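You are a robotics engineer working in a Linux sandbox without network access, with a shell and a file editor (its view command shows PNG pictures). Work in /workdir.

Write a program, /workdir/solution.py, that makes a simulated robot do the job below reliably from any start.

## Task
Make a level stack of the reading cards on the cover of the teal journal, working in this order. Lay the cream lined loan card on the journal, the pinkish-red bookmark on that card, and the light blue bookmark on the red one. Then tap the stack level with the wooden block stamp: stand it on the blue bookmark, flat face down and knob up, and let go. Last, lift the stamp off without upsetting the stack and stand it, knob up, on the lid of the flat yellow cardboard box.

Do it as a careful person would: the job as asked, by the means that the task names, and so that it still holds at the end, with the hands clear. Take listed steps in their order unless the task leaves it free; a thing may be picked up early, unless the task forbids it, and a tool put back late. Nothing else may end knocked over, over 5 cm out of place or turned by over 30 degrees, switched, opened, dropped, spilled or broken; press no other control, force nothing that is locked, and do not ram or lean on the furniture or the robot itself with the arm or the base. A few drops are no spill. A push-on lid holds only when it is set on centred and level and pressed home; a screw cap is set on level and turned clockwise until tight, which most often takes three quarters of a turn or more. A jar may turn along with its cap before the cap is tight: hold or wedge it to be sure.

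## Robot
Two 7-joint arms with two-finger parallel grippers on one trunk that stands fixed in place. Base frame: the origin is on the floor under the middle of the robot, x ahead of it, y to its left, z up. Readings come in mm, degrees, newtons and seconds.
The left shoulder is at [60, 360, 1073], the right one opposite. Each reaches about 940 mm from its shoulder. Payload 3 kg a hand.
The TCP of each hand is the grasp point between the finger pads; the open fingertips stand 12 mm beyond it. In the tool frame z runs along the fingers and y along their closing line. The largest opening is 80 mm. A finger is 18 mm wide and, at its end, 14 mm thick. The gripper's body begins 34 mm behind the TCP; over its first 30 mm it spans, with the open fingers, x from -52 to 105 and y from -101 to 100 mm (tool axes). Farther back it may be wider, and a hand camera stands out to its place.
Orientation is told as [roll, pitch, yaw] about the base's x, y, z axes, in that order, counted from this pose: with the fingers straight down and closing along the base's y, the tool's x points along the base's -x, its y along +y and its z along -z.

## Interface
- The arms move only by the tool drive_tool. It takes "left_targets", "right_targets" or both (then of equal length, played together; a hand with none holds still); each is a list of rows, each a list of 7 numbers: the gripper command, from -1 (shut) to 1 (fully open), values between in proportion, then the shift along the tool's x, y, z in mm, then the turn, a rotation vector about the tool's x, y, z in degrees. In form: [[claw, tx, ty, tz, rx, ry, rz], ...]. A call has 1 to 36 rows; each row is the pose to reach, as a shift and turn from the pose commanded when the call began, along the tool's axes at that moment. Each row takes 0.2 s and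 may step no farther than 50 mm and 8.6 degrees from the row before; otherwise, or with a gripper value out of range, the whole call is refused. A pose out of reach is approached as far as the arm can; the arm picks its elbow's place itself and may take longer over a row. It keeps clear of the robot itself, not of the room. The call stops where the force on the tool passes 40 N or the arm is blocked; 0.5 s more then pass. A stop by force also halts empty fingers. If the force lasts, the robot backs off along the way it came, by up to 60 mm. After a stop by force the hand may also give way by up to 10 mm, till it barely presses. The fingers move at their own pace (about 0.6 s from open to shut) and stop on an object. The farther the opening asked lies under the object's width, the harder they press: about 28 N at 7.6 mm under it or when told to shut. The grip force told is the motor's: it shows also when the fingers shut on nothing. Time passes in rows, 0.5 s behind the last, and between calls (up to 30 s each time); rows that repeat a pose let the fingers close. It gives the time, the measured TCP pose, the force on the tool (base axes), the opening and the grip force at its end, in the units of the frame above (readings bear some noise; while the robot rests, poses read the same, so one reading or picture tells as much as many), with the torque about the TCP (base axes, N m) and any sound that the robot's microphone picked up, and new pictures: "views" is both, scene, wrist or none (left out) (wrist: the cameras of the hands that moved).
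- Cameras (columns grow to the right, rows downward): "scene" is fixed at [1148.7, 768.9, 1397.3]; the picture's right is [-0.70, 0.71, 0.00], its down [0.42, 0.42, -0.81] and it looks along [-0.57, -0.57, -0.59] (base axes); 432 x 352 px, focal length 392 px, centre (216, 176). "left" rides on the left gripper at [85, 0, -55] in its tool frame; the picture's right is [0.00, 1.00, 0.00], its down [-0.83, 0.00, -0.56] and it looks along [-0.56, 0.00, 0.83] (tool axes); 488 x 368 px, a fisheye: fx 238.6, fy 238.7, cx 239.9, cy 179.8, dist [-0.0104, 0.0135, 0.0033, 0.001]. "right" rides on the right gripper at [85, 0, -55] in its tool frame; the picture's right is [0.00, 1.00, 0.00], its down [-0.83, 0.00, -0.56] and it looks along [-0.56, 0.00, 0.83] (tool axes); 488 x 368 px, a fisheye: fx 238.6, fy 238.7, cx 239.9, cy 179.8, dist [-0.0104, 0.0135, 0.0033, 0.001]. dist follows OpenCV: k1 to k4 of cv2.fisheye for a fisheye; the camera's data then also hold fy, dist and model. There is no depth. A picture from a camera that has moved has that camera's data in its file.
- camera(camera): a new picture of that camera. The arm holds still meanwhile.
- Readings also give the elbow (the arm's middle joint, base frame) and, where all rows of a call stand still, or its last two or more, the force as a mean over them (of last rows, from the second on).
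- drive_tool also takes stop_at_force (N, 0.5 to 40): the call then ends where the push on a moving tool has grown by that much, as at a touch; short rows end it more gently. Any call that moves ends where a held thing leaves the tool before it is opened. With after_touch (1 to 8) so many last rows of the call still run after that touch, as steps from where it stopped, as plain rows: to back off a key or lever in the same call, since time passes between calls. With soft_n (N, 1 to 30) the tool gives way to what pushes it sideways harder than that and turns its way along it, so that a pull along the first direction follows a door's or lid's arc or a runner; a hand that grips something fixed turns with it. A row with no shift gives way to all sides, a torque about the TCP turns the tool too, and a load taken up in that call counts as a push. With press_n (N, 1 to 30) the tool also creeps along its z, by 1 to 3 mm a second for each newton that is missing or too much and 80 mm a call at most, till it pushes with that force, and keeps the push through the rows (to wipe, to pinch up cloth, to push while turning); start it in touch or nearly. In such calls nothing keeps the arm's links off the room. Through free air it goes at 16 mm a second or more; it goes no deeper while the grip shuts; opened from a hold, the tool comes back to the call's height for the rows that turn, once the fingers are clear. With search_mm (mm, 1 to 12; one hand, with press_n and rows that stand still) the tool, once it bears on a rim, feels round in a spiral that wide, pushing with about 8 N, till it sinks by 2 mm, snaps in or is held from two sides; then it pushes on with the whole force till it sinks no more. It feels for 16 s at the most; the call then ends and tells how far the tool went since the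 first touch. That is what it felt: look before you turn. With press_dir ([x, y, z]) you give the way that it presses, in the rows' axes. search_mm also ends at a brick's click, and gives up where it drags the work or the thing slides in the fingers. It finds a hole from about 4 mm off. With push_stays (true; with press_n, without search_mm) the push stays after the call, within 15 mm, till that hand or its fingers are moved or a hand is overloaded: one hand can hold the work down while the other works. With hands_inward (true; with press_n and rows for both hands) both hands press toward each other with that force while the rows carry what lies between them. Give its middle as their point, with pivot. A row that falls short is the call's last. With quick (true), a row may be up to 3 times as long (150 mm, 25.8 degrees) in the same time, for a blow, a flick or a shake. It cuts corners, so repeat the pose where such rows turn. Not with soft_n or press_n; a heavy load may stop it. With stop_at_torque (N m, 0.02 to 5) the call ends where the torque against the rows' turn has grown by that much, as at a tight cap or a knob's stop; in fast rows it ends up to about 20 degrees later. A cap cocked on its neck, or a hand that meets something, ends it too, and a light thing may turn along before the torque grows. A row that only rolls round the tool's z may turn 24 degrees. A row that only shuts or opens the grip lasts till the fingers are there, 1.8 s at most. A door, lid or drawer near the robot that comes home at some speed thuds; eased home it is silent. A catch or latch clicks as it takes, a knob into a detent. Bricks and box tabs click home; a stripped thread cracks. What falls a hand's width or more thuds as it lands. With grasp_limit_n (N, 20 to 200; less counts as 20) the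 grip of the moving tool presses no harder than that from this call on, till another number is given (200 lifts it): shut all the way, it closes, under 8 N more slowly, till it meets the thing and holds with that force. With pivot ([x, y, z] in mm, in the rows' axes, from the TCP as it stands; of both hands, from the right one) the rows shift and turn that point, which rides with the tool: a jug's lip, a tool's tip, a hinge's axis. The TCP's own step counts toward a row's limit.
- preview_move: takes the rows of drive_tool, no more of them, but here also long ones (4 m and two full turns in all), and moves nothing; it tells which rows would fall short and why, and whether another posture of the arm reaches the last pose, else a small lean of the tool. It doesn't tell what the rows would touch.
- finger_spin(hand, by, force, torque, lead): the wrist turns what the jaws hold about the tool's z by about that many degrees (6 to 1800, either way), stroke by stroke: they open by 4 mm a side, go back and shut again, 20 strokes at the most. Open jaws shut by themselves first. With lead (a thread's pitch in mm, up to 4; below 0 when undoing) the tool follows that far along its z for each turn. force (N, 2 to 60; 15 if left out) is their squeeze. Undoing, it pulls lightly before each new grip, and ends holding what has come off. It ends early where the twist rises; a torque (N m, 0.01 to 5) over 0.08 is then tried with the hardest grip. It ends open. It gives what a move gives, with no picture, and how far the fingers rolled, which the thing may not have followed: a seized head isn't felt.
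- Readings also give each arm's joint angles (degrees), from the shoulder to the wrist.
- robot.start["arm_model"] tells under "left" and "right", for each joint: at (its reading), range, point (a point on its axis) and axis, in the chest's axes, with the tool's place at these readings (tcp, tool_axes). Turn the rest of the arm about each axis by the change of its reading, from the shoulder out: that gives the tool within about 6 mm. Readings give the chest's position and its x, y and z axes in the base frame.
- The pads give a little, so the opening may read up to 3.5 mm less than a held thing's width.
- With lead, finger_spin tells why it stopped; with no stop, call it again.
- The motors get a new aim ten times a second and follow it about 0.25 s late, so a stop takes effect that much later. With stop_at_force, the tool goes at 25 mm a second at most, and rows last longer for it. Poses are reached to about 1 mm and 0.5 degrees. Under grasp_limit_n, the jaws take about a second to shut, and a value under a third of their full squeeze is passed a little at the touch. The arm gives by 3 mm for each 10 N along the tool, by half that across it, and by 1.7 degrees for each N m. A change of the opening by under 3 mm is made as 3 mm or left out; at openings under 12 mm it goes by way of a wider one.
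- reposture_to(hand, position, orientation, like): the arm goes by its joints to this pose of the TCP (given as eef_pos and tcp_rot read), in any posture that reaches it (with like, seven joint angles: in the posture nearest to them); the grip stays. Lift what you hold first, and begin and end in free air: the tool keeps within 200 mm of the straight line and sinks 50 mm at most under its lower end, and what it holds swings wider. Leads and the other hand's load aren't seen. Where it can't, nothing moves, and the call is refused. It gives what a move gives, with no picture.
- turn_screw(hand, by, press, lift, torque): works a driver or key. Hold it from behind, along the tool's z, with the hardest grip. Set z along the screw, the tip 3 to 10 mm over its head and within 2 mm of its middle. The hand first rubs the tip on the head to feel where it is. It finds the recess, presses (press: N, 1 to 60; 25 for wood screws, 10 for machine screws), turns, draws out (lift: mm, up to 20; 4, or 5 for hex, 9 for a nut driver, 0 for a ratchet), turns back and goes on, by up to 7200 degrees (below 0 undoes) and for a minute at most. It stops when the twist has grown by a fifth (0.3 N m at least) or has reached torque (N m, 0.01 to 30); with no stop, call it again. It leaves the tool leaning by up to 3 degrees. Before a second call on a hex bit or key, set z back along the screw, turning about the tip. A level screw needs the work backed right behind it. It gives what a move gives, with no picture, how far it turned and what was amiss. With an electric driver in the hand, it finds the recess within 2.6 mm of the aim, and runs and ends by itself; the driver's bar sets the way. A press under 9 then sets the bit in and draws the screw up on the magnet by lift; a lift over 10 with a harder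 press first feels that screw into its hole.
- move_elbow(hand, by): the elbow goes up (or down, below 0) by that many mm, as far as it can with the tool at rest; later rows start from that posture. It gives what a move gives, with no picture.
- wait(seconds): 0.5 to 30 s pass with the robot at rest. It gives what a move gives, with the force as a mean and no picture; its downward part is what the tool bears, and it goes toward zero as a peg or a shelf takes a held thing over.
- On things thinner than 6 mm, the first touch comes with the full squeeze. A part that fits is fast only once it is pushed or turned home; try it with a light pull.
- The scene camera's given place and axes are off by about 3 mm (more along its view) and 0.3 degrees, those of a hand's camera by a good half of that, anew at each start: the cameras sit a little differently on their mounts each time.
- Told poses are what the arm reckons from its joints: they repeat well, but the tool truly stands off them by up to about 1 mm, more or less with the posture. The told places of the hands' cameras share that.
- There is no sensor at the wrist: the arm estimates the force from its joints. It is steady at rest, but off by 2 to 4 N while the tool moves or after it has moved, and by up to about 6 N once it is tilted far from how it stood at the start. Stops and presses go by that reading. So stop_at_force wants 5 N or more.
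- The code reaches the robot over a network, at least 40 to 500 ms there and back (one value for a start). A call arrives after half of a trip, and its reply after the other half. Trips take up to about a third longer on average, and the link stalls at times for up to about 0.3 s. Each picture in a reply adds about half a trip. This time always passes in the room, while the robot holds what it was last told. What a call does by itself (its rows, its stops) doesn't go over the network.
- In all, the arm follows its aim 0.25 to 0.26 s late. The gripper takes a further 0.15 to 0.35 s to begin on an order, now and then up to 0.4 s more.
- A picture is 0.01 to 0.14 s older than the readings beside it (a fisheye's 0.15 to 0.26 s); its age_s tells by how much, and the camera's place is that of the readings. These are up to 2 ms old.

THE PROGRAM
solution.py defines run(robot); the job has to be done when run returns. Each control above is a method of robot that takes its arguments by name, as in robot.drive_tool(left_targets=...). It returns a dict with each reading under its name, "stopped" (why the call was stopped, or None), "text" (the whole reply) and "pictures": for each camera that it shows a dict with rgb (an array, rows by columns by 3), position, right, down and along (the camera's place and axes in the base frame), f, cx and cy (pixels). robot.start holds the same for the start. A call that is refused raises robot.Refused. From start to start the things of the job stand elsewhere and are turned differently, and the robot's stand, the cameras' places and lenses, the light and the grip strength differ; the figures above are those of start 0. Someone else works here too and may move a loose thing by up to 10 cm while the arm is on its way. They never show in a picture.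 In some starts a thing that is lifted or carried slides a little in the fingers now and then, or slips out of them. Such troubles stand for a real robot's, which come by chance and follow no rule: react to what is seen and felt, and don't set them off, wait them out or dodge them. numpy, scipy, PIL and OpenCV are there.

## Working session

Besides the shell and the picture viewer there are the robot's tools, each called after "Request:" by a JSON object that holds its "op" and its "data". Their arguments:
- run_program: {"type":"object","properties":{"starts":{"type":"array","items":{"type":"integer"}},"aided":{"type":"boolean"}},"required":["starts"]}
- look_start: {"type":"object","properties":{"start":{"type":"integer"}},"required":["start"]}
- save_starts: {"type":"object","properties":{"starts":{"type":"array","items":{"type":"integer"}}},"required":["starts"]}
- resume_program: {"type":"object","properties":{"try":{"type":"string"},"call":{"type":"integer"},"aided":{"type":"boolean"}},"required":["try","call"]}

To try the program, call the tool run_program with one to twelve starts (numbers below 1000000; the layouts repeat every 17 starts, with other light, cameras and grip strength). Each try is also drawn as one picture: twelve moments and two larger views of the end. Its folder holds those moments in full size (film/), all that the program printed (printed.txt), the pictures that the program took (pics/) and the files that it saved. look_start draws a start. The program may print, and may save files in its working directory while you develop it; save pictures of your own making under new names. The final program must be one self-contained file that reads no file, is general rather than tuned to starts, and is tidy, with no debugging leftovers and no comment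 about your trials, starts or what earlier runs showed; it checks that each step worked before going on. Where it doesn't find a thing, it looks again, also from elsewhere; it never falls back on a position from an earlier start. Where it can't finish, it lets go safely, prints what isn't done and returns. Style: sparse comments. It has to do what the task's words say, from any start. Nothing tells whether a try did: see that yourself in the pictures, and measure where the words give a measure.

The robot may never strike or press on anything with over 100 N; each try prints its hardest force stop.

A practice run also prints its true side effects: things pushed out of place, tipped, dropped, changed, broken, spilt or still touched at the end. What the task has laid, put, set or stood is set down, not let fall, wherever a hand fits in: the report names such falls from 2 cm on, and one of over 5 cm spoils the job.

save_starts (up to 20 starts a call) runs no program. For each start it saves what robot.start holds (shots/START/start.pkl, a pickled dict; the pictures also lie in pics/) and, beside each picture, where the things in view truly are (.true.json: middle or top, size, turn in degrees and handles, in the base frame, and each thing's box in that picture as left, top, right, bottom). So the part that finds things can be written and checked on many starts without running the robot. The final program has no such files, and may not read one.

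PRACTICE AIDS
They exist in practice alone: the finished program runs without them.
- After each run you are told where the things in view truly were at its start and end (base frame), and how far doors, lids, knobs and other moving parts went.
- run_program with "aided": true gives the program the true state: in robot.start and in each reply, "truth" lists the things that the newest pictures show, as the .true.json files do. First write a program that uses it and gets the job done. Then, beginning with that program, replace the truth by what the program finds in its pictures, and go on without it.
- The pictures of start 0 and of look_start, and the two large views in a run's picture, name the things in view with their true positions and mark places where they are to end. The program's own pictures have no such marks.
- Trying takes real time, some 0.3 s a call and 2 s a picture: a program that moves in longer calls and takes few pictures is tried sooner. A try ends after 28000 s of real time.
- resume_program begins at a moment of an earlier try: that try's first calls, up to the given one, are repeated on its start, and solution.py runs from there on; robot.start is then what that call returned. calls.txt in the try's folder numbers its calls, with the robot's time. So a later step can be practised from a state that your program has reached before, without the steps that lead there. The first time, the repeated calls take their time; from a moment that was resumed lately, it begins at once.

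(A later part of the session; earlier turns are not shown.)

```bash
cd /workdir && cat src/e_job.py
```

```text
# ---------------------------------------------------------------- the job

STEPS = (('card', 'journal', 'lay the loan card on the journal'),
         ('red', 'card', 'lay the red bookmark on the card'),
         ('blue', 'red', 'lay the blue bookmark on the red one'),
         ('stamp', 'blue', 'tap the stack with the stamp'),
         ('stamp', 'box', 'stand the stamp on the box'))
SURVEY = np.array([(520, 200, 1090), (690, 140, 1050), (690, 340, 1050), (640, 540, 1050)], float)
WHOLE_DESK = (440, 1020, -720, 720)


def needed(value, complaint):
    if value is None:
        raise Setback(complaint)
    return value


class Job:
    def __init__(self, robot):
        self.robot = robot
        self.arms = [Arm(robot, side) for side in ('left', 'right')]
        self.desk, self.active = None, None
        self.done = self.corrections = self.surveys = 0

    # ------------------------------------------------------------ getting about

    def follow(self, arm, route):
        keys, loose = needed(route, f'the {arm.side} arm has no way to go')
        if loose > 0:
            arm.move(*keys, step=20 if arm.held else 35, rest=1)
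        elif not arm.creep(*keys, force=8):
            raise Setback(f'the {arm.side} arm met something')

    def activate(self, arm):
        if self.active not in (arm, None):
            self.park(self.active)
        self.active = arm

    def travel(self, arm, goal):
        self.activate(arm)
        route = self.desk.plan_route(arm, [goal])
        if route is None and not arm.held:
            self.straighten(arm)
            route = self.desk.plan_route(arm, [goal])
        self.follow(arm, route)

    def withdraw(self, arm):
        """Up and back to where the arm is free to change its posture."""
        self.activate(arm)
        goals = [np.array([x, y, 1010, *arm.pose[3:]]) for x in (410, 470)
                 for y in (arm.pose[1], (arm.pose[1] + arm.shoulder[1]) / 2)]
        try:
            self.follow(arm, self.desk.plan_route(arm, goals, np.inf))
        except Setback:
            if arm.pose[2] < self.desk.level + 150:
                raise

    def straighten(self, arm):
        self.withdraw(arm)
        arm.relax(np.array([450, arm.pose[1], 1010, 0, 0, 0]))

    def park(self, arm):
        if abs(arm.joints[4]) > 70:
            self.straighten(arm)
        if not arm.is_at(arm.home):
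            self.travel(arm, arm.home)
        arm.relax(arm.home)
        self.active = None

    # ------------------------------------------------------------ looking

    def survey(self):
        """Look over the whole desk with both hands, each time from somewhat different places."""
        aside = np.array([-35, 45, 10]) * (self.surveys % 3)
        views = [] if self.surveys else [arm.view(self.robot.start['pictures'][arm.side]) for arm in self.arms]
        self.surveys += 1
        for arm in self.arms:
            for at in SURVEY + aside:
                arm.move(np.array([*at * (1, arm.mirror, 1), 0, 0, 0]), step=45, rest=1)
                views.append(arm.look())
            arm.move(arm.home, step=45)
            arm.relax(arm.home)
        overview = View(self.robot.camera(camera='scene')['pictures']['scene'])
        dbg_survey(views, overview)  #DBG
        if self.desk is None:
            try:
                self.chart(desk_level(views), views, overview)
                level = self.feel_desk()
            except Setback:
                self.desk = None
                raise
            self.chart(level, views, overview)
        else:
            self.take_stock(views, overview)

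    def chart(self, level, views, overview):
        self.desk = Desk(level, needed(find_edge(views, level), 'the edge of the desk was not found'))
        self.desk.map_clutter(views + [overview])
        self.take_stock(views, overview)

    def take_stock(self, views, overview):
        desk = self.desk
        missing = [name for name in ('box', 'journal', 'stamp', 'blue', 'red', 'card')
                   if not (desk.buried(name) or desk.recognise(name, views, WHOLE_DESK)
                           or name == 'stamp' and desk.recognise(FALLEN, views, WHOLE_DESK))]
        desk.map_clutter(views + [overview])
        if missing:
            raise Setback(f'not found: {", ".join(missing)}')

    def feel_desk(self):
        desk = self.desk
        near = desk.things['card'].at
        arm = min(self.arms, key=lambda arm: norm(arm.shoulder - near))
        spot = needed(next(iter(desk.free_spots('stamp', [arm], near)), None), 'the desk has no clear place')[0]
        pose = raised(np.array([*spot.at, 0, 0, 0]), TIP)
        self.travel(arm, raised(pose, 50))
        arm.open(20)
        height = arm.touch(pose, 15)
        arm.move(raised(pose, HOVER))
        return desk.level + needed(height, 'the desk was not felt') - .3

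    def locate(self, arm, *names):
        """Find these things near where they were: from here, else from higher up and from the sides."""
        origin, views = arm.pose, []
        for shift in ((0, 0, 0), (-30, 0, 80), (-50, 110, 130), (-50, -110, 130)):
            if any(shift):
                route = self.desk.plan_route(arm, [shifted(origin, shift)])
                if route is None:
                    continue
                self.follow(arm, route)
            views.append(arm.look())
            names = [name for name in names
                     if not self.desk.recognise(name, views[-1:], square(self.desk.things[name].at, 130))]
            if not names:
                break
        if len(views) > 1:
            self.travel(arm, origin)
        if names:
            raise Setback(f'not found: {", ".join(names)}')
        return views[0]

    def approach(self, name, planner):
        """Hover over the thing as the planner wants, and look, until it is where the plan took it to be."""
        for looks in range(5):
            plan, before = needed(planner(), f'there is no way to handle the {name}'), self.desk.things[name]
            dbg('plan', name, plan.arm.side, round(plan.cost, 1), plan.grip.round(), plan.opening, plan.goal.at.round(), round(plan.goal.yaw))  #DBG
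            hover = backed(plan.arm.unwound(before.place(plan.grip)), HOVER)
            if not plan.arm.is_at(hover):
                self.travel(plan.arm, hover)
            elif looks:
                return plan
            plan.arm.open(plan.opening)
            self.locate(plan.arm, name)
            if self.desk.things[name].agrees(before, 3 + 2 * looks):
                return plan
        raise Setback(f'the {name} does not keep still')

    # ------------------------------------------------------------ handling

    def shove(self, name, goals):
        plan = self.approach(name, lambda: self.desk.plan_shove(self.arms, name, goals))
        arm, thing = plan.arm, self.desk.things[name]
        path = arm.onward(drag_paths(thing, plan.goal, plan.grip, 5))
        arm.open(plan.opening)
        arm.move(backed(path[0], HOVER - 15))
        height = needed(arm.touch(path[0]), f'the {name} was not felt')
        if height > 12:
            raise Setback(f'something is in the way over the {name}')
        base = [other.name for other in self.desk.beneath(thing)[:1]]
        force = 5 if plan.opening < WIDE else 12 if base else 7
        arm.move(arm.pose, rest=2, press_n=force)
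        if not arm.drive(*raised(path[1:], height), step=4.5, turn=3, rest=1, press_n=force, stop_at_force=20):
            self.desk.mishaps.append(path[0])
        thing.at = thing.at + (arm.pose - path[0])[:3] * (1, 1, 0)
        above = backed(arm.pose, HOVER)
        arm.drive(raised(arm.pose, 15), step=8)
        arm.move(above, step=15, rest=1)
        self.locate(arm, *base, name)

    def pick(self, arm, thing, grip):
        pose = arm.onward(thing.place(grip))
        arm.move(backed(pose, HOVER - 15))
        if thing.name in STAMPS:
            if not arm.creep(pose):
                raise Setback('the fingers met something beside the stamp')
        else:
            height = arm.touch(pose)
            if height is not None and height > 2.2:
                raise Setback(f'the fingers met something beside the {thing.name}')
            floor = pose[2] + 1 if thing.at[2] > self.desk.level + 1 or height is None else -np.inf
            arm.move(raised(arm.pose, max(.3, floor - arm.pose[2])))
        arm.take(thing, grip)
        arm.move(raised(arm.pose, CARRY + 5), step=8)

    def grip_now(self, arm, view):
        """The grip on a held bookmark as the picture shows it."""
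        grip = arm.grip
        if arm.held in STAMPS:
            return grip
        seen = find_flat([arm.view(view.picture)], arm.held, square(arm.pose, 70), arm.pose[2] - grip[2])
        if seen is None:
            return grip
        seen.yaw = arm.pose[3] - grip[3] + wrap(seen.yaw - arm.pose[3] + grip[3])
        along, across, _ = seen.local(arm.pose[:3])
        dbg('in hand', round(along, 1), round(across, 1), round(arm.pose[3] - seen.yaw, 1), 'was', grip.round(1))  #DBG
        return np.array([along, *grip[1:]]) if abs(across) < 8 and abs(along) < 70 else grip

    def put(self, arm, goals, *base):
        """Set the held thing down at one of the goals, which move with the named base thing."""
        name = arm.held
        for looks in range(6):
            plan = needed(self.desk.plan_put(arm, arm.grip[None], 0, goals(), 2 * looks),
                          f'there is no way to set the {name} down')
            pose = arm.unwound(plan.goal.place(arm.grip))
            if looks and arm.is_at(raised(pose, CARRY)):
                break
            self.travel(arm, raised(pose, CARRY))
            arm.grip = self.grip_now(arm, self.locate(arm, *base))
        else:
            raise Setback(f'the place for the {name} does not keep still')
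        arm.move(raised(pose, CARRY - 4))
        needed(arm.touch(pose), f'the {name} was not felt to arrive')
        arm.move(raised(arm.pose, .4))
        arm.open(plan.opening)
        self.desk.things[name] = plan.goal
        arm.move(backed(arm.pose, HOVER), step=12, rest=2)
        self.locate(arm, *base, name)

    def carry(self, name, goals, *base):
        plan = self.approach(name, lambda: self.desk.plan_carry(self.arms, name, goals()))
        self.pick(plan.arm, self.desk.things[name], plan.grip)
        self.put(plan.arm, goals, *base)

    def bring(self, name, support):
        """One move that gets a bookmark or the stamp onto the support, or makes that possible."""
        desk = self.desk
        if desk.plan_carry(self.arms, name, desk.goals_on(name, support)):
            self.carry(name, lambda: desk.goals_on(name, support), 'box' if support == 'box' else 'journal')
            return
        finisher = min(self.arms, key=lambda arm: norm(arm.shoulder - desk.things[support].at))
        spots = desk.free_spots(name, [finisher], desk.things[name].at)
        aside = desk.free_spots('stamp', [finisher], desk.things['stamp'].at)
        if self.stamp_hinders(name, support) and desk.plan_carry(self.arms, 'stamp', aside):
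            self.carry('stamp', lambda: aside)
        elif desk.plan_carry(self.arms, name, spots) or name == 'stamp':
            self.carry(name, lambda: spots)
        else:
            self.shove(name, spots)

    def stamp_hinders(self, name, support):
        desk = self.desk

        def possible():
            return [desk.plan_carry(self.arms, name, [(desk.things[name], 0)]) is not None,
                    any(desk.plan_put(arm, *holding_grips(name), desk.goals_on(name, support)) for arm in self.arms)]
        if name == 'stamp':
            return False
        with_stamp, stamp = possible(), desk.things.pop('stamp')
        without = possible()
        desk.things['stamp'] = stamp
        return with_stamp != without

    def stand_up(self):
        """One move that gets the fallen stamp nearer to standing."""
        desk = self.desk
        fallen = desk.things[FALLEN]
        plan = desk.plan_righting(self.arms, fallen)
        if plan is None or plan.cost > BAD:
            spots = [(spot, cost + there.cost) for spot, cost in desk.free_spots(FALLEN, [], fallen.at, 12)
                     if (there := desk.plan_righting(self.arms, spot)) and (plan is None or there.cost < plan.cost - 5)]
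            if plan is None or desk.plan_carry(self.arms, FALLEN, spots):
                self.carry(FALLEN, lambda: spots)
                return
        plan = self.approach(FALLEN, lambda: desk.plan_righting(self.arms, desk.things[FALLEN]))
        arm, upright = plan.arm, righting_grips(plan.grip[4])[1]
        self.pick(arm, desk.things[FALLEN], plan.grip)
        arm.move(arm.onward(plan.goal.place(upright)), turn=4)
        del desk.things[FALLEN]
        desk.things['stamp'], arm.held, arm.grip = plan.goal, 'stamp', upright
        spots = desk.free_spots('stamp', [arm], plan.goal.at, 20)
        self.put(arm, lambda: spots)

    # ------------------------------------------------------------ the card

    def bring_card(self):
        """One move that gets the card nearer to lying square on the journal."""
        desk = self.desk
        card, journal = desk.things['card'], desk.things['journal']
        if journal.covers(card.at):
            self.shove('card', [(Thing('card', journal.top, journal.yaw), 0)])
            return
        card = Thing('card', card.at, desk.heading + wrap(card.yaw - desk.heading))
        slants = [card.yaw] if abs(card.yaw - desk.heading) < 35 else []
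        ready = [(card, -2)] if slants and norm(desk.jutting(card.at, card.yaw).at - card.at) < 5 else []
        places = [(desk.jutting(card.at + aside * unit(desk.heading + 90), yaw),
                   abs(aside) / 80 + abs(yaw - desk.heading) / 30 + 2 * (yaw != card.yaw))
                  for aside in range(-280, 281, 40) for yaw in slants + [desk.heading + a for a in (-28, -14, 0, 14, 28)]]
        places = [(place, cost) for place, cost in places if desk.room(place.outline(20), 'card').min() > 15]
        plans = desk.plan_edge_grips(self.arms, ready + places, desk.goals_on('card', 'journal'))
        dbg('edge grips', [(round(p.cost, 1), p.goal.at[1].round(), round(p.goal.yaw)) for p in plans[:4]], plans and plans[0].grip.round())  #DBG
        if plans and plans[0].goal is card:
            self.lay_card(plans[0].arm, card, plans[0].grip)
            return
        # Turning takes the fingers wide apart, and so has to be done further in.
        goals = {id(plan.goal): (Thing('card', plan.goal.at + (plan.goal.yaw != card.yaw) * 65 * unit(desk.heading),
                                       plan.goal.yaw), plan.cost - plans[0].cost) for plan in plans[::-1]}
        self.shove('card', sorted(goals.values(), key=lambda goal: goal[1])[:6])

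    def lay_card(self, arm, card, posture):
        take, lift, _ = map(card.place, card_keys(arm.mirror))
        self.withdraw(arm)
        arm.open(30)
        try:
            arm.reposture(take[0], posture)
        except self.robot.Refused:
            self.desk.mishaps += [take[2]] * 2
            return
        arm.move(take[1], step=20, rest=1)
        if not arm.creep(take[2]):
            raise Setback('the fingers met something at the card')
        arm.take(card)
        arm.move(*lift[1:], step=10, turn=4)
        self.put_card(arm, lambda: self.desk.goals_on('card', 'journal'), 'journal')

    def put_card(self, arm, goals, *base):
        desk = self.desk
        for looks in range(6):
            costs, best = desk.plan_lay(arm, [arm.pose], [arm.joints], goals(), 2 * looks)
            dbg('lay', costs.round(1), best[0].at.round(), round(best[0].yaw))  #DBG
            if not np.isfinite(costs[0]):
                raise Setback('there is no way to lay the card down')
            hover, down, steep, back, out = best[0].place(card_keys(arm.mirror)[2])
            if looks and arm.is_at(hover):
                break
            self.travel(arm, hover)
            self.locate(arm, *base)
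        else:
            raise Setback('the journal does not keep still')
        arm.move(hover, down, step=5, rest=1)
        for opening in (14, 30, 55, WIDE):
            arm.open(opening)
        desk.things['card'] = best[0]
        arm.move(steep, back, step=3, turn=2)
        arm.move(out, step=15)
        self.straighten(arm)
        self.inspect(*base, 'card')

    def inspect(self, *names):
        """Look at these things from close above the last one."""
        thing, plans = self.desk.things[names[-1]], []
        grips, extra = tip_grips((0,), thing.size[2], range(0, 360, 45), (-30, 0, 30))
        for arm in self.arms:
            costs = extra + self.desk.rate_grips(arm, thing, raised(grips, 10), WIDE)[0]
            plans.append(Plan(costs.min(), arm, grips[costs.argmin()], thing, WIDE))
        plan = needed(cheapest(plans), f'there is no way to look at the {thing.name}')
        self.travel(plan.arm, backed(plan.arm.unwound(thing.place(plan.grip)), HOVER))
        self.locate(plan.arm, *names)

    # ------------------------------------------------------------ the whole

    def advance(self):
        desk = self.desk
        top = min(self.done, 3)
        if FALLEN in desk.things:
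            self.stand_up()
            return
        if top and not desk.rests_on(STACK[top], STACK[top - 1], 3):
            self.done, self.corrections = top - 1, 0
            return
        name, support, _ = STEPS[self.done]
        if desk.rests_on(name, support, min(1 + .6 * self.corrections, 2.5)):
            if support == 'box':
                self.inspect('journal', 'blue')
            if desk.rests_on(STACK[top], STACK[top - 1], 3) or not top:
                self.done, self.corrections = self.done + 1, 0
                dbg('DONE', self.done)  #DBG
            return
        self.corrections += desk.things[support].covers(desk.things[name].at)
        if name == 'card':
            self.bring_card()
        else:
            self.bring(name, support)

    def let_go(self, arm):
        """Set down whatever the hand holds, open it and lift it clear."""
        if arm.held:
            spots = self.desk.free_spots(arm.held, [arm], arm.pose[:3])
            with suppress(Setback):
                if arm.held == 'card':
                    self.put_card(arm, lambda: spots)
                else:
                    self.put(arm, lambda: spots)
        if arm.held:
            arm.creep(raised(arm.pose, -400))
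        arm.open(max(arm.opening, 60))
        arm.move(backed(arm.pose, 50), step=10)
        arm.move(raised(arm.pose, 40), step=10)

    def recover(self):
        arm = self.active
        if arm and self.desk:
            self.desk.mishaps.append(arm.pose)
            self.let_go(arm)
            self.park(arm)

    def work(self):
        setbacks, lost = 0, True
        for _ in range(70):
            try:
                if lost:
                    self.recover()
                    if setbacks > 11:
                        break
                    self.survey()
                    lost = False
                if self.done == len(STEPS):
                    break
                self.advance()
            except (Setback, self.robot.Refused) as trouble:
                print('Setback:', trouble)
                setbacks, lost = setbacks + 1, True
        with suppress(Setback, self.robot.Refused):
            if self.active and self.active.held:
                self.let_go(self.active)
            if self.active:
                self.park(self.active)
        for *_, step in STEPS[self.done:]:
            print('Not done:', step)


def run(robot):
    Job(robot).work()
```

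```bash
cd /workdir && cat dev/all.sh && cat dev/mock.py && cat dev/debug.py && cat dev/ed.py && cat dev/exp.sh
```

```text
#!/bin/bash
cd /workdir; export OMP_NUM_THREADS=1 OPENBLAS_NUM_THREADS=1
python3 dev/mock.py 0 1 2 3 4 5 6 7 8 "$@" > /tmp/a.txt 2>&1 &
python3 dev/mock.py 9 10 11 12 13 14 15 16 "$@" > /tmp/b.txt 2>&1; wait
cat /tmp/a.txt /tmp/b.txt | grep -v '\] edge' | cut -c1-260
"""Kinematic stand-in for the robot: python3 dev/mock.py LAYOUT... [-v] [-j seed]"""
import sys, pickle, glob, time, io, contextlib, traceback, os
sys.path.insert(0, '/workdir/dev')
from data import truth_of
MOCK = True
for f in sorted(glob.glob('/workdir/src/*.py')) + ['/workdir/dev/debug.py']: exec(compile(open(f).read(), f, 'exec'))
real_edge, RealClutter = find_edge, Clutter
rng = np.random.default_rng(0)

def stored_views(n):
    fs = [f for f in glob.glob('/workdir/runs/*/views1.pkl') if int(f.split('start')[1].split('/')[0]) % 17 == n]
    def tool_of(p):
        y=p['right']; x=-0.8272*p['down']-0.5619*p['along']; z=np.cross(x,y); R=np.array([x,y,z]).T
        return p['position']-R@[85,0,-55],R,80
    if fs: pics = pickle.load(open(sorted(fs)[-1], 'rb'))
    elif n < 9:
        rs = pickle.load(open(f'/workdir/runs/006_start{17+n}/survey.pkl', 'rb'))
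        pics = [r['pictures'][c] for r in rs for c in ('left', 'right')] + [rs[0]['pictures']['scene']]
    else:
        s = pickle.load(open(f'/workdir/shots/{n}/start.pkl', 'rb'))['pictures']; pics = [s['left'], s['right']] * 2 + [s['scene']]
    return [View(p, tool_of(p)) for p in pics[:-1]] + [View(pics[-1])]

class Mock:
    class Refused(Exception): pass
    def __init__(s, n, jitter=None):
        s.start = pickle.load(open(f'/workdir/shots/{n}/start.pkl', 'rb'))
        s.things = {k: Thing(k, np.array([*v[0], 760.]), float(v[1])) for k, v in truth_of(n).items()}
        s.views = stored_views(n); s.edge = real_edge(s.views[:-1], 760.)
        s.clutter = RealClutter(s.views, 760., s.edge, s.things.values())
        s.clock, s.held, s.pics, s.worst = 0, None, 0, 99
        if jitter is not None:
            r = np.random.default_rng(jitter + 100 * n)
            for t in s.things.values():
                for _ in range(200):
                    new = Thing(t.name, t.at + r.uniform(0, 100) * unit(r.uniform(0, 360)), r.uniform(0, 180))
                    rim = new.outline(8) + UP
                    if min(o.distance(rim).min() for o in s.things.values() if o is not t) > 8 and s.clutter.distance(rim).min() > 5 and ((rim - s.edge[0]) @ unit(s.edge[1])).min() > 0:
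                        t.at, t.yaw = new.at, new.yaw; break
        s.arms = {k: Arm(s, k) for k in ('left', 'right')}
    def reply(s, stopped=None):
        r = {'stopped': stopped, 'clock': s.clock}
        for k, a in s.arms.items():
            r.update({k + '_eef_pos': a.pose[:3].tolist(), k + '_tcp_rot': Rotation.from_matrix(frames(a.pose) @ TOOL_DOWN).as_euler('xyz', degrees=True).tolist(),
                      k + '_joint angles': a.joints.tolist(), k + '_finger_gap': a.gap, k + '_ft_force': [0, 0, 0]})
        return r
    def floor(s, p, skip):
        return max([760.] + [t.top[2] for t in s.things.values() if t.name not in skip and t.name != 'stamp' and t.covers(p)])
    def drive_tool(s, stop_at_force=None, press_n=None, press_dir=None, **kw):
        (key, rows), = kw.items(); a = s.arms[key.split('_')[0]]; rows = np.array(rows)
        d = np.diff(np.vstack([np.zeros(7), rows]), axis=0)
        if len(rows) > 36 or norm(d[:, 1:4]).max() > 50 or norm(d[:, 4:]).max() > 8.6 or abs(rows[:, 0]).max() > 1: raise s.Refused('rows')
        F, p0, stopped = frames(a.pose), a.pose.copy(), None
        for row in rows:
            R = F @ Rotation.from_rotvec(row[4:], degrees=True).as_matrix(); old = a.pose
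            a.read({a.side + '_joint angles': a.joints, a.side + '_finger_gap': a.gap, a.side + '_eef_pos': p0[:3] + F @ row[1:4], a.side + '_tcp_rot': Rotation.from_matrix(R @ TOOL_DOWN).as_euler('xyz', degrees=True)}, a.pose[3])
            q, miss, _ = a.solve(a.pose[None], a.joints, 12); a.joints = q[0]; s.clock += .2
            s.worst = min(s.worst, np.minimum(q - a.low, a.high - q).min())
            if miss[0] > 8: a.pose = old; stopped = 'out of reach'; break
            if s.held and s.held[0] is a:
                t = s.things[s.held[1]]; t.at = tool_points(a.pose, s.held[2][None])[0]; t.yaw = a.pose[3] + s.held[3]
                if t.name == FALLEN and a.pose[4] > 40:
                    del s.things[FALLEN]; t = s.things['stamp'] = Thing('stamp', backed(a.pose, -4)[:3] - 60 * UP, a.pose[3] + 90)
                    s.held = a, 'stamp', (t.at - a.pose[:3]) @ frames(a.pose), 90; print('[0 0s] plan UP right 0'); print('stop_at_force')
                if SLIP and not stop_at_force and norm(a.pose[:2] - old[:2]) > 8 and rng.random() < SLIP * (3 if t.name == 'stamp' else 1):
                    s.held = None; a.gap = 0; stopped = 'left the tool'
                    if t.name == 'stamp':
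                        del s.things['stamp']
                        for _ in range(500):
                            new = Thing(FALLEN, (t.at + rng.uniform(0, 90) * unit(rng.uniform(0, 360))) * (1, 1, 0) + 760 * UP, rng.uniform(0, 360)); o = new.outline(8) + UP
                            if min(x.distance(o).min() for x in s.things.values()) > 0 and s.clutter.distance(o).min() > 0 and ((o - s.edge[0]) @ unit(s.edge[1])).min() > 0: break
                        s.things[FALLEN] = new; print('fell', new)
                    else: t.at[2] = s.floor(t.at, [t.name])
                    break
            if stop_at_force and not press_n:
                if s.held and s.held[0] is a and s.held[1] != 'card': depth = s.floor(t.at, [t.name]) - t.at[2]
                else: depth = max((s.floor(p, []) - p[2]) for p in tool_points(a.pose, finger_points(a.gap)) if (p - s.edge[0]) @ unit(s.edge[1]) > 0 or p[2] > 780) if abs(a.pose[5]) < 40 else -1
                if depth > 0:
                    a.pose = raised(a.pose, depth); stopped = 'touch'
                    if s.held: t.at = t.at + depth * UP
                    break
        if press_n:
            under = [t for t in s.things.values() if t.size[2] < 5 and t.covers(tool_points(p0, np.array([[0, 0, 12.]]))[0])]
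            t = max(under, key=lambda t: t.at[2]); turn = (a.pose[3] - p0[3]) * (.85 if a.gap > 70 else 0)
            c0, c1 = (tool_points(p, np.array([[0, 0, 12.]]))[0] for p in (p0, a.pose))
            t.at = (c1 + Rotation.from_rotvec(turn * UP, degrees=True).apply(t.at - c0)) * (1, 1, 0) + t.at[2] * UP; t.yaw += turn
        want = (rows[-1, 0] + 1) * 40; s.clock += .7
        if s.held and s.held[0] is a:
            if want > 5:
                t = s.things[s.held[1]]
                if t.name == 'card': t.at = t.at - 6 * unit(a.pose[3] - np.sign(-a.pose[5]) * 90)
                t.at[2] = s.floor(t.at, [t.name]); s.held = None; a.gap = want
        else:
            if want == 0 and a.gap > 0:
                near = [t for t in s.things.values() if t.name in HELD_GAP and t.distance(a.pose[:3]) < 13]
                if near:
                    t = max(near, key=lambda t: t.at[2]); s.held = a, t.name, (t.at - a.pose[:3]) @ frames(a.pose), t.yaw - a.pose[3]
                    want = {'card': .9, 'stamp': 24.4, FALLEN: 24.4}.get(t.name, 35)
            a.gap = want
        return s.reply(stopped)
    def reposture_to(s, hand, position, orientation, like):
        a = s.arms[hand]
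        a.read({hand + '_joint angles': like, hand + '_finger_gap': a.gap, hand + '_eef_pos': position, hand + '_tcp_rot': orientation}, 0)
        q, miss, _ = a.solve(a.pose[None], a.joints, 30); a.joints = q[0]; s.clock += 4
        if miss[0] > 2: raise s.Refused('reposture')
        return s.reply()
    def camera(s, camera):
        s.pics += 1
        return {'pictures': s.start['pictures']}

def seen(name, window):
    t = robot.things[name]
    if window[0] < t.at[0] < window[1] and window[2] < t.at[1] < window[3]:
        return Thing(name, t.at + (*rng.normal(0, .8, 2), 0), (t.yaw + rng.normal(0, .5)) % (360 if name == FALLEN else 180))
class View(View):
    def __init__(self, picture, tool=None, load=None):
        if building: super().__init__(picture, tool, load)
        self.picture = picture; self.eye = np.array(picture['position'])
    def without(self, p): return self
find_flat = lambda views, name, window, level, known=None: seen(name, window)
spine_side = lambda v, j: v
find_stamp = lambda views, name, places: seen(name, (-1e4, 1e4, -1e4, 1e4)) if name in robot.things and len(places) and norm((places - robot.things[name].world(((name == FALLEN) * FALLEN_KNOB, 0, 0)))[:, :2]).min() < 6 else None
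desk_level = lambda views: 763.
find_edge = lambda views, level: (robot.edge[0] * (1, 1, 0) + level * UP, robot.edge[1])
Clutter = lambda *a: robot.clutter
if __name__ == '__main__':
    args = sys.argv[1:]; jitter = None
    if '-j' in args: i = args.index('-j'); jitter = int(args[i + 1]); del args[i:i + 2]
    SLIP = 0
    if '-s' in args: i = args.index('-s'); SLIP = .015; rng = np.random.default_rng(int(args[i + 1])); del args[i:i + 2]
    os.makedirs('/workdir/dev/mock', exist_ok=True)
    for n in [int(a) for a in args if a.isdigit()]:
        building = True; robot = Mock(n, jitter); building = False
        out, t0 = io.StringIO(), time.time(); _state.update(n=0, clock=0)
        with contextlib.redirect_stdout(out):
            try: run(robot)
            except Exception: print('CRASH', traceback.format_exc())
        text = out.getvalue(); open(f'/workdir/dev/mock/{n}.txt', 'w').write(text)
        plans = []
        for l in text.splitlines():
            w = l.replace('fallen stamp', 'fallen').split()
            if len(w) > 5 and w[2] == 'plan' and (not plans or plans[-1][:2] != w[3:5] or moved): plans.append(w[3:6]); moved = False
            if 'stop_at_force' in l: moved = True
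        print(n, f'calls {_state["n"]} pics {robot.pics} sim {robot.clock:.0f}s cpu {time.time() - t0:.0f}s margin {robot.worst:.0f} |', ' '.join(f'{p[0][:2]}{p[1][0].upper()}{float(p[2]):.0f}' for p in plans),
              '|', [l.split('] ', 1)[1][:40] for l in text.splitlines() if '] lay' in l][-1:], *[l for l in text.splitlines() if l.startswith(('Setback', 'Not done')) and 'slipped' not in l][:3])
        if 'CRASH' in text: print(text[text.index('CRASH'):][-900:])


import pickle as _pickle, time as _time
np.set_printoptions(suppress=True, linewidth=200)
_state = {'clock': 0, 'n': 0, 'pics': [], 'surveys': 0}
def dbg(*a):
    line = ' '.join([f'[{_state["n"]} {_state["clock"]:.0f}s]', *map(str, a)]).replace('np.float64', '')
    if globals().get('MOCK') or globals().get('OFFLINE'): _print(line)
    else:
        with open('log.txt', 'a') as f: f.write(line + '\n')
_print = print
def print(*a, **k):
    _print(*a, **k)
    if not (globals().get('MOCK') or globals().get('OFFLINE')): dbg(*a)
def dbg_drive(arm, part, options, reply):
    _state['clock'] = reply['clock']; _state['n'] += 1
    o = {k: v for k, v in options.items() if k != 'press_dir'}
    dbg(arm.side[0], len(part), o or '', arm.pose.round(1), 'gap', arm.gap, 'F', np.round(reply[arm.side + '_ft_force']).astype(int), 'q', arm.joints.round().astype(int), (reply['stopped'] or '')[:110])
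    text = reply.get('text', '')
    for line in text.splitlines():
        if 'sound' in line.lower() or 'heard' in line.lower(): dbg('   TEXT', line[:200])
def dbg_picture(arm, picture):
    _state['n'] += 1
    dbg('picture', arm.side)
    _state['pics'].append(dict(n=_state['n'], picture=dict(picture), pose=arm.pose, gap=arm.gap, held=arm.held, load=arm.load))
    if not globals().get('MOCK'): _pickle.dump(_state['pics'][-1], open(f'look{_state["n"]:03d}.pkl', 'wb'))
def dbg_survey(views, overview):
    _state['n'] += 1; _state['surveys'] += 1
    if not globals().get('MOCK'): _pickle.dump([dict(v.picture) for v in views + [overview]], open(f'views{_state["surveys"]}.pkl', 'wb'))
def sub(path, old, new):
    path = '/workdir/src/' + path
    s = open(path).read(); assert s.count(old) == 1, (path, old[:60], s.count(old)); open(path, 'w').write(s.replace(old, new))
def between(path, start, end, new):
    path = '/workdir/src/' + path
    s = open(path).read(); assert s.count(start) == 1, (start, s.count(start)); i = s.index(start); j = s.index(end, i); open(path, 'w').write(s[:i] + new + s[j:])
#!/bin/bash
# dev/exp.sh LAYOUT FILE: solution.py = src + debug + arm model + experiment (for resume_program)
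cd /workdir
python3 - "$1" > /tmp/model.py <<'P'
import pickle,sys,json,numpy as np
s=pickle.load(open(f'/workdir/shots/{sys.argv[1]}/start.pkl','rb'))
print('\nfalse=False\nMODEL =',json.dumps({k:s[k] for k in('arm_model','chest position','chest axes')},default=lambda o:o.tolist()))
P
cat src/*.py dev/debug.py /tmp/model.py "$2" > solution.py; python3 -m py_compile solution.py; rm -rf __pycache__
```

```bash
cd /workdir && for n in 1 2 16; do echo "== $n"; grep -n -E 'fell|Setback|Not done|\] plan' dev/mock/$n.txt | cut -c1-200 | head -30; done; for n in 9 11; do echo "== $n"; grep -n -E -A12 'plan fallen' dev/mock/$n.txt | cut -c1-220 | head -50; done
```

```text
== 1
26:[24 30s] plan card left 1.1 [  0.   0.  13. 270.   0.   0.] 80 [638. 499. 760.] -18
40:[35 48s] plan card left 0.7 [  0.   0.  13. 180.   0.   0.] 20 [574. 504. 760.] -14
82:[65 117s] plan red left 1.8 [ 0.  0. 12.  0.  0.  0.] 52 [598.  62. 778.] -67
105:[83 143s] plan blue left 2.3 [  0.   0.  12. 180.   0.   0.] 52 [597.  63. 781.] 113
127:[100 168s] plan stamp left 4.0 [  0.   0.  60. 315.  30.   0.] 60 [597.  59. 784.] 293
138:fell Thing(name='fallen stamp', at=array([668.50984653, 137.32436467, 760.        ]), yaw=295.92546971609727)
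140:Setback: the stamp slipped from the fingers
166:Setback: there is no way to handle the fallen stamp
186:Setback: there is no way to handle the fallen stamp
206:Setback: there is no way to handle the fallen stamp
226:Setback: there is no way to handle the fallen stamp
246:Setback: there is no way to handle the fallen stamp
266:Setback: there is no way to handle the fallen stamp
286:Setback: there is no way to handle the fallen stamp
306:Setback: there is no way to handle the fallen stamp
326:Setback: there is no way to handle the fallen stamp
346:Setback: there is no way to handle the fallen stamp
366:Setback: there is no way to handle the fallen stamp
367:Not done: tap the stack with the stamp
368:Not done: stand the stamp on the box
== 2
26:[24 30s] plan card left 1.2 [  0.   0.  13. 270.   0.   0.] 80 [596. 290. 760.] 19
40:[35 48s] plan card left 0.6 [  0.   0.  13. 180.   0.   0.] 20 [532. 286. 760.] 15
84:[66 121s] plan red right 2.3 [ 0.  0. 12.  0.  0.  0.] 52 [583.  39. 778.] 102
97:Setback: the red slipped from the fingers
122:[99 172s] plan red left 10.2 [-20.   0.  12. 180.   0.   0.] 52 [583.  37. 778.] 103
146:[118 200s] plan blue right 7.9 [ 0.  0. 12.  0.  0.  0.] 52 [584.  37. 781.] 101
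171:[137 234s] plan stamp right 3.3 [ 0.  0. 60.  0. 30.  0.] 60 [583.  38. 784.] 100
191:[153 259s] plan stamp right 4.7 [ 0.  0. 60. 30. 15.  0.] 60 [ 708. -483.  782.] 353
201:fell Thing(name='fallen stamp', at=array([ 701.87972255, -402.96491884,  760.        ]), yaw=27.870193898862972)
203:Setback: the stamp slipped from the fingers
228:Setback: there is no way to handle the fallen stamp
249:Setback: there is no way to handle the fallen stamp
268:Setback: there is no way to handle the fallen stamp
289:Setback: there is no way to handle the fallen stamp
308:Setback: there is no way to handle the fallen stamp
329:Setback: there is no way to handle the fallen stamp
348:Setback: there is no way to handle the fallen stamp
369:Setback: there is no way to handle the fallen stamp
388:Setback: there is no way to handle the fallen stamp
409:Setback: there is no way to handle the fallen stamp
410:Not done: stand the stamp on the box
== 16
26:[24 29s] plan card left 1.0 [  0.   0.  13. 270.   0.   0.] 80 [673. 407. 760.] -20
40:[35 49s] plan card left 1.5 [ 25.   0.  13. 270.   0.   0.] 20 [608. 413. 760.] -24
82:[65 115s] plan red left 2.8 [  0.   0.  12. 180.   0.   0.] 52 [653. 242. 778.] -141
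105:[83 143s] plan blue left 3.4 [ 0.  0. 12.  0.  0.  0.] 52 [651. 243. 781.] 38
128:[101 172s] plan stamp left 11.7 [  0.   0.  60.  90. -40.   0.] 60 [650. 243. 784.] 218
150:[119 206s] plan stamp left 6.4 [  0.   0.  60.  90. -30.   0.] 60 [ 638. -300.  782.] 401
159:fell Thing(name='fallen stamp', at=array([678.04369643, 148.87033725, 760.        ]), yaw=43.781241786767936)
161:Setback: the stamp slipped from the fingers
185:Setback: there is no way to handle the fallen stamp
204:Setback: there is no way to handle the fallen stamp
224:Setback: there is no way to handle the fallen stamp
244:Setback: there is no way to handle the fallen stamp
264:Setback: there is no way to handle the fallen stamp
284:Setback: there is no way to handle the fallen stamp
304:Setback: there is no way to handle the fallen stamp
324:Setback: there is no way to handle the fallen stamp
344:Setback: there is no way to handle the fallen stamp
364:Setback: there is no way to handle the fallen stamp
384:Setback: there is no way to handle the fallen stamp
385:Not done: stand the stamp on the box
== 9
196:[156 273s] plan fallen stamp right 7.2 [ 26.   0.  17.   0. -38.   0.] 60 [ 628. -173.  780.] 529
197-[156 273s] route 1 [[420.0, -570.0, 1060.0, -0.0], [531.0, -393.0, 946.0, -35.0], [643.0, -216.0, 832.0, -71.0]] 2.4 77.0
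198-[157 277s] r 17  [ 643.  -215.8  832.   -70.6  -38.    -0. ] gap 60.0 F [0 0 0] q [-22  39  30 108  24  50  57] 
199-[158 277s] picture right
200-[159 278s] r 1  [ 643.  -205.   820.2  -68.8  -38.     0. ] gap 60.0 F [0 0 0] q [-20  41  29 107  23  50  56] 
201-[160 280s] r 11 {'stop_at_force': 6} [ 630.8 -173.5  776.9  -68.8  -38.     0. ] gap 60.0 F [0 0 0] q [-17  46  29 107  23  44  56] 
202-[161 282s] r 5  [ 630.8 -173.5  776.9  -68.8  -38.     0. ] gap 24.4 F [0 0 0] q [-17  46  29 107  23  44  56] 
203-[162 284s] r 4  [ 630.8 -173.5  801.9  -68.8  -38.     0. ] gap 24.4 F [0 0 0] q [-18  43  30 109  24  45  57] 
204-[163 289s] r 22  [ 629.1 -174.7  822.     5.3    7.     0. ] gap 24.4 F [0 0 0] q [ -3  31  20 120 -26  26  32] 
205-[0 0s] plan UP right 0
206-stop_at_force
207-[164 294s] r 22  [ 627.3 -176.   842.2   79.4   52.     0. ] gap 24.4 F [0 0 0] q [-64  82  68 123 -51  23 -55] 
208-[164 294s] route 150 [[627.0, -176.0, 842.0, 79.0], [629.0, -196.0, 842.0, 79.0], [631.0, -216.0, 842.0, 79.0]] 27.7 131.0
--
255:[203 353s] plan fallen stamp right 12.2 [-26.   0.  16. 180.   0.   0.] 80 [ 599. -272.  760.] 88
256-[203 353s] route 1 [[420.0, -570.0, 1060.0, 0.0], [534.0, -417.0, 953.0, 13.0], [647.0, -263.0, 846.0, 25.0]] 2.2 116.0
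257-[204 357s] r 17  [ 647.3 -263.   845.7   25.1   -0.     0. ] gap 60.0 F [0 0 0] q [-17  30  26 117 -21  38  -2] 
258-[205 359s] r 5  [ 647.3 -263.   845.7   25.1   -0.     0. ] gap 80.0 F [0 0 0] q [-17  30  26 117 -21  38  -2] 
259-[206 359s] picture right
260-[207 359s] r 1  [ 646.5 -263.3  830.7   25.6   -0.     0. ] gap 80.0 F [0 0 0] q [-16  32  25 117 -22  36  -1] 
261-[208 363s] r 12 {'stop_at_force': 6} [ 646.5 -263.3  775.7   25.6   -0.     0. ] gap 80.0 F [0 0 0] q [-13  39  22 115 -26  31   1] 
262-[209 364s] r 5  [ 646.5 -263.3  775.7   25.6   -0.     0. ] gap 24.4 F [0 0 0] q [-13  39  22 115 -26  31   1] 
263-[210 366s] r 4  [ 646.5 -263.3  800.7   25.6   -0.     0. ] gap 24.4 F [0 0 0] q [-15  35  23 116 -25  33   0] 
264-[210 366s] route 1 [[647.0, -263.0, 801.0, 26.0], [622.0, -280.0, 798.0, -33.0], [598.0, -298.0, 796.0, -92.0]] 20.8 119.0
265-[211 369s] r 12  [ 619.9 -282.1  798.   -39.1   -0.     0. ] gap 24.4 F [0 0 0] q [ -4  30  11 123 -12  28  55] 
266-[212 372s] r 11  [ 598.1 -297.5  795.7  -92.    -0.     0. ] gap 24.4 F [0 0 0] q [  6  27   1 128  -1  25  99] 
267-[213 372s] picture right
--
275:[220 381s] plan fallen stamp right 2.5 [ 26.   0.  17.   0. -38.   0.] 60 [ 601. -249.  780.] 207
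276-[220 381s] route 1 [[598.0, -298.0, 846.0, -92.0], [601.0, -251.0, 839.0, -3.0], [603.0, -204.0, 832.0, 87.0]] 1.1 87.0
277-[221 385s] r 18  [ 600.9 -247.8  838.6    3.   -20.2   -0. ] gap 80.0 F [0 0 0] q [ -8  32  20 110  -9  60  14] 
278-[222 389s] r 17  [ 603.3 -204.   832.    86.8  -38.    -0. ] gap 80.0 F [0 0 0] q [  5  36  23 107 -49  71 -31] 
279-[223 391s] r 5  [ 603.3 -204.   832.    86.8  -38.    -0. ] gap 60.0 F [0 0 0] q [  5  36  23 107 -49  71 -31] 
280-[224 391s] picture right
281-[225 392s] r 1  [ 602.5 -212.7  820.2   87.1  -38.    -0. ] gap 60.0 F [0 0 0] q [  4  37  22 108 -50  69 -30] 
282-[226 394s] r 11 {'stop_at_force': 6} [ 600.8 -246.5  776.9   87.1  -38.    -0. ] gap 60.0 F [0 0 0] q [  3  40  19 110 -54  64 -28] 
283-[227 396s] r 5  [ 600.8 -246.5  776.9   87.1  -38.    -0. ] gap 24.4 F [0 0 0] q [  3  40  19 110 -54  64 -28] 
284-[228 398s] r 4  [ 600.8 -246.5  801.9   87.1  -38.    -0. ] gap 24.4 F [0 0 0] q [  2  37  20 111 -53  66 -30] 
285-[229 401s] r 12  [ 601.5 -249.4  822.   102.     7.    -0. ] gap 24.4 F [0 0 0] q [-33  34  41 125 -28  33 -75] 
286-[0 0s] plan UP right 0
287-stop_at_force
--
336:[270 465s] plan fallen stamp right 6.5 [ 26.   0.  17.   0. -38.   0.] 60 [ 605. -345.  780.] 26
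337-[270 465s] route 1 [[420.0, -570.0, 1060.0, 0.0], [525.0, -439.0, 946.0, 28.0], [631.0, -307.0, 832.0, 56.0]] 2.1 82.0
338-[271 469s] r 15  [ 630.8 -307.2  832.    56.2  -38.     0. ] gap 60.0 F [0 0 0] q [-12  44  31  96 -44  84 -19] 
339-[272 469s] picture right
340-[273 470s] r 1  [ 625.3 -315.5  820.2   55.6  -38.     0. ] gap 60.0 F [0 0 0] q [-13  45  30  97 -45  82 -18] 
341-[274 473s] r 11 {'stop_at_force': 6} [ 606.1 -343.4  776.9   55.6  -38.     0. ] gap 60.0 F [0 0 0] q [-15  46  28 102 -48  76 -16] 
342-[275 474s] r 5  [ 606.1 -343.4  776.9   55.6  -38.     0. ] gap 24.4 F [0 0 0] q [-15  46  28 102 -48  76 -16] 
343-[276 476s] r 4  [ 606.1 -343.4  801.9   55.6  -38.     0. ] gap 24.4 F [0 0 0] q [-16  43  29 103 -46  78 -17] 
== 11
171:[135 237s] plan fallen stamp left 25.1 [-26.   0.  16. 180.   0.   0.] 80 [688.  97. 760.] 183
172-[135 237s] route 1 [[420.0, 570.0, 1060.0, 0.0], [605.0, 323.0, 953.0, -18.0], [789.0, 76.0, 846.0, -36.0]] 3.6 22.0
173-[136 240s] l 12  [623.1 298.2 942.1 -19.6  -0.    0. ] gap 60.0 F [0 0 0] q [-27  15  34 122 -12  46  -5] 
174-[137 243s] l 11  [789.2  75.8 845.7 -35.6  -0.    0. ] gap 60.0 F [0 0 0] q [  6  64  28  56 -28  66  -4] 
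175-[138 244s] l 5  [789.2  75.8 845.7 -35.6  -0.    0. ] gap 80.0 F [0 0 0] q [  6  64  28  56 -28  66  -4] 
176-[139 244s] picture left
177-[140 245s] l 1  [789.1  76.2 830.7 -36.1  -0.    0. ] gap 80.0 F [0 0 0] q [  6  65  28  56 -28  64  -4] 
178-[141 248s] l 12 {'stop_at_force': 6} [789.1  76.2 775.7 -36.1  -0.    0. ] gap 80.0 F [0 0 0] q [  7  72  27  52 -29  61  -5] 
179-[142 250s] l 5  [789.1  76.2 775.7 -36.1  -0.    0. ] gap 24.4 F [0 0 0] q [  7  72  27  52 -29  61  -5] 
180-[143 251s] l 4  [789.1  76.2 800.7 -36.1  -0.    0. ] gap 24.4 F [0 0 0] q [  7  69  27  54 -29  63  -5] 
181-[143 251s] route 150 [[789.0, 76.0, 801.0, -36.0], [751.0, 87.0, 798.0, -17.0], [714.0, 98.0, 796.0, 3.0]] 23.4 8.0
182-[144 254s] l 11  [713.6  98.2 795.7   3.   -0.    0. ] gap 24.4 F [0 0 0] q [  3  51  22  87 -24  47  38] 
183-[145 254s] picture left
--
191:[152 263s] plan fallen stamp left 2.7 [ 26.   0.  17.   0. -38.   0.] 60 [662.  96. 780.] 303
192-[152 263s] route 1 [[714.0, 98.0, 846.0, 3.0], [665.0, 96.0, 839.0, -87.0], [617.0, 94.0, 832.0, -177.0]] 1.1 84.0
193-[153 267s] l 18  [662.2  96.  838.6 -92.9 -20.2  -0. ] gap 80.0 F [0 0 0] q [  1  46  33  91 -46  66 -39] 
194-[154 272s] l 17  [ 616.9   94.1  832.  -177.5  -38.     0. ] gap 80.0 F [0 0 0] q [  -3   33   28  119 -106   27  -63] 
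195-[155 273s] l 5  [ 616.9   94.1  832.  -177.5  -38.     0. ] gap 60.0 F [0 0 0] q [  -3   33   28  119 -106   27  -63] 
196-[156 273s] picture left
197-[157 274s] l 1  [ 627.1   92.1  820.2 -176.7  -38.    -0. ] gap 60.0 F [0 0 0] q [  -3   36   28  117 -106   28  -63] 
198-[158 277s] l 11 {'stop_at_force': 6} [ 660.9   94.   776.9 -176.7  -38.     0. ] gap 60.0 F [0 0 0] q [  -2   45   26  108 -110   29  -63] 
199-[159 279s] l 5  [ 660.9   94.   776.9 -176.7  -38.     0. ] gap 24.4 F [0 0 0] q [  -2   45   26  108 -110   29  -63] 
200-[160 280s] l 4  [ 660.9   94.   801.9 -176.7  -38.    -0. ] gap 24.4 F [0 0 0] q [  -2   42   27  110 -106   28  -66] 
201-[161 283s] l 12  [ 663.    95.9  822.  -162.1    7.    -0. ] gap 24.4 F [0 0 0] q [ -16   53   47   95  -39   56 -118] 
202-[0 0s] plan UP right 0
203-stop_at_force
--
251:[201 340s] plan fallen stamp right 8.1 [ 26.   0.  17.   0. -38.   0.] 60 [640.  61. 780.] 439
252-[201 340s] route 1 [[420.0, -570.0, 1060.0, 0.0], [547.0, -269.0, 946.0, -20.0], [675.0, 31.0, 832.0, -41.0]] 3.6 73.0
253-[202 347s] r 12  [ 560.  -239.3  934.6  -22.4  -20.9   -0. ] gap 80.0 F [0 0 0] q [-14  15  25 119   6  64  30] 
254-[203 350s] r 11  [674.5  31.3 832.  -40.7 -38.    0. ] gap 80.0 F [0 0 0] q [10 65 26 58 11 76 62] 
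255-[204 352s] r 5  [674.5  31.3 832.  -40.7 -38.    0. ] gap 60.0 F [0 0 0] q [10 65 26 58 11 76 62] 
256-[205 352s] picture right
257-[206 353s] r 1  [667.5  38.1 820.2 -40.3 -38.    0. ] gap 60.0 F [0 0 0] q [10 66 26 59 10 75 61] 
258-[207 356s] r 11 {'stop_at_force': 6} [641.7  60.  776.9 -40.3 -38.    0. ] gap 60.0 F [0 0 0] q [11 67 27 64 11 68 61] 
259-[208 357s] r 5  [641.7  60.  776.9 -40.3 -38.    0. ] gap 24.4 F [0 0 0] q [11 67 27 64 11 68 61] 
260-[209 359s] r 4  [641.7  60.  801.9 -40.3 -38.    0. ] gap 24.4 F [0 0 0] q [11 64 27 66 11 69 62] 
261-[210 362s] r 12  [639.3  60.8 822.  -25.5   7.    0. ] gap 24.4 F [0 0 0] q [ 30  47   9  88 -18  44  74] 
262-[0 0s] plan UP right 0
263-stop_at_force
--
347:[280 465s] plan fallen stamp left 14.4 [-26.   0.  16.   0.   0.   0.] 80 [568.  91. 760.] 273
348-[280 465s] route 1 [[420.0, 570.0, 1060.0, 0.0], [488.0, 347.0, 953.0, 7.0], [557.0, 123.0, 846.0, 14.0]] 4.3 105.0
349-[281 473s] l 19  [556.7 123.  845.7  14.2  -0.    0. ] gap 60.0 F [0 0 0] q [-20  30  44 125 -35  37  64] 
350-[282 475s] l 5  [556.7 123.  845.7  14.2  -0.    0. ] gap 80.0 F [0 0 0] q [-20  30  44 125 -35  37  64] 
351-[283 475s] picture left
352-[284 476s] l 1  [555.9 121.  830.7  15.7  -0.    0. ] gap 80.0 F [0 0 0] q [-18  32  42 125 -37  36  66] 
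353-[285 479s] l 12 {'stop_at_force': 6} [555.9 121.  775.7  15.7  -0.    0. ] gap 80.0 F [0 0 0] q [-13  39  35 123 -43  32  71] 
354-[286 480s] l 5  [555.9 121.  775.7  15.7  -0.    0. ] gap 24.4 F [0 0 0] q [-13  39  35 123 -43  32  71] 
```

```bash
cd /workdir && dev/all.sh 2>&1 | cut -c1-200
```

```text
0 calls 135 pics 28 sim 225s cpu 10s margin 13 | caL1 caL1 reL2 blL9 stL9 stL6 | ['lay [0.] [675. 191. 777.] -47']
1 calls 142 pics 28 sim 249s cpu 11s margin 11 | caL1 caL1 reL2 blL2 stL4 stR9 | ['lay [0.] [598.  61. 777.] -66']
2 calls 137 pics 28 sim 235s cpu 11s margin 22 | caL1 caL1 reR2 blR2 stR3 stR5 | ['lay [1.9] [583.  37. 777.] -77']
3 calls 129 pics 26 sim 228s cpu 9s margin 19 | caL1 reL2 blL5 stL5 stR6 | ['lay [0.] [680. -45. 777.] -98']
4 calls 142 pics 28 sim 261s cpu 11s margin 17 | caL1 caL1 reL18 blL7 stL2 stR9 | ['lay [0.] [645. 171. 777.] -93']
5 calls 138 pics 28 sim 244s cpu 10s margin 17 | caL1 caL1 reL2 blL3 stL3 stR10 | ['lay [0.] [577. 188. 777.] -85']
6 calls 141 pics 28 sim 254s cpu 10s margin 16 | caL1 caL1 reL3 blL3 stL9 stR10 | ['lay [0.] [784.  87. 777.] 2']
7 calls 139 pics 28 sim 245s cpu 10s margin 17 | caL1 caL1 reL2 blL6 stL3 stR9 | ['lay [0.] [632. 193. 777.] -98']
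8 calls 143 pics 28 sim 269s cpu 10s margin 20 | caL1 caL1 reL2 blL7 stL2 stR9 | ['lay [0.1] [661. 181. 777.] 3']
9 calls 146 pics 28 sim 267s cpu 11s margin 22 | caL1 caL2 reL4 blR8 stL8 stR6 | ['lay [0.] [692. -29. 777.] -116']
10 calls 141 pics 28 sim 246s cpu 11s margin 17 | caL1 caL1 reL2 blR9 stR6 stR4 | ['lay [0.] [615. 171. 777.] -121']
11 calls 139 pics 28 sim 258s cpu 10s margin 19 | caL1 caL1 reL2 blL3 stL1 stL7 | ['lay [0.4] [645. 248. 777.] 17']
12 calls 138 pics 28 sim 246s cpu 10s margin 16 | caL1 caL1 reR3 blR4 stL8 stL6 | ['lay [0.3] [694. 105. 777.] -16']
13 calls 146 pics 30 sim 250s cpu 15s margin 8 | caL1 caL3 caL1 reL2 blL8 stL1 stL4 | ['lay [0.] [615. 193. 777.] -82']
14 calls 144 pics 30 sim 239s cpu 9s margin 17 | caL1 caL1 caL0 reL4 blL15 stL3 stL4 | ['lay [3.] [651. 280. 777.] -104']
15 calls 146 pics 28 sim 286s cpu 11s margin 18 | caL1 caL0 reL2 blL7 stL2 stR10 | ['lay [0.4] [648. 193. 777.] 0']
16 calls 139 pics 28 sim 245s cpu 9s margin 16 | caL1 caL2 reL3 blL3 stL13 stL6 | ['lay [1.] [652. 242. 777.] -142']
```

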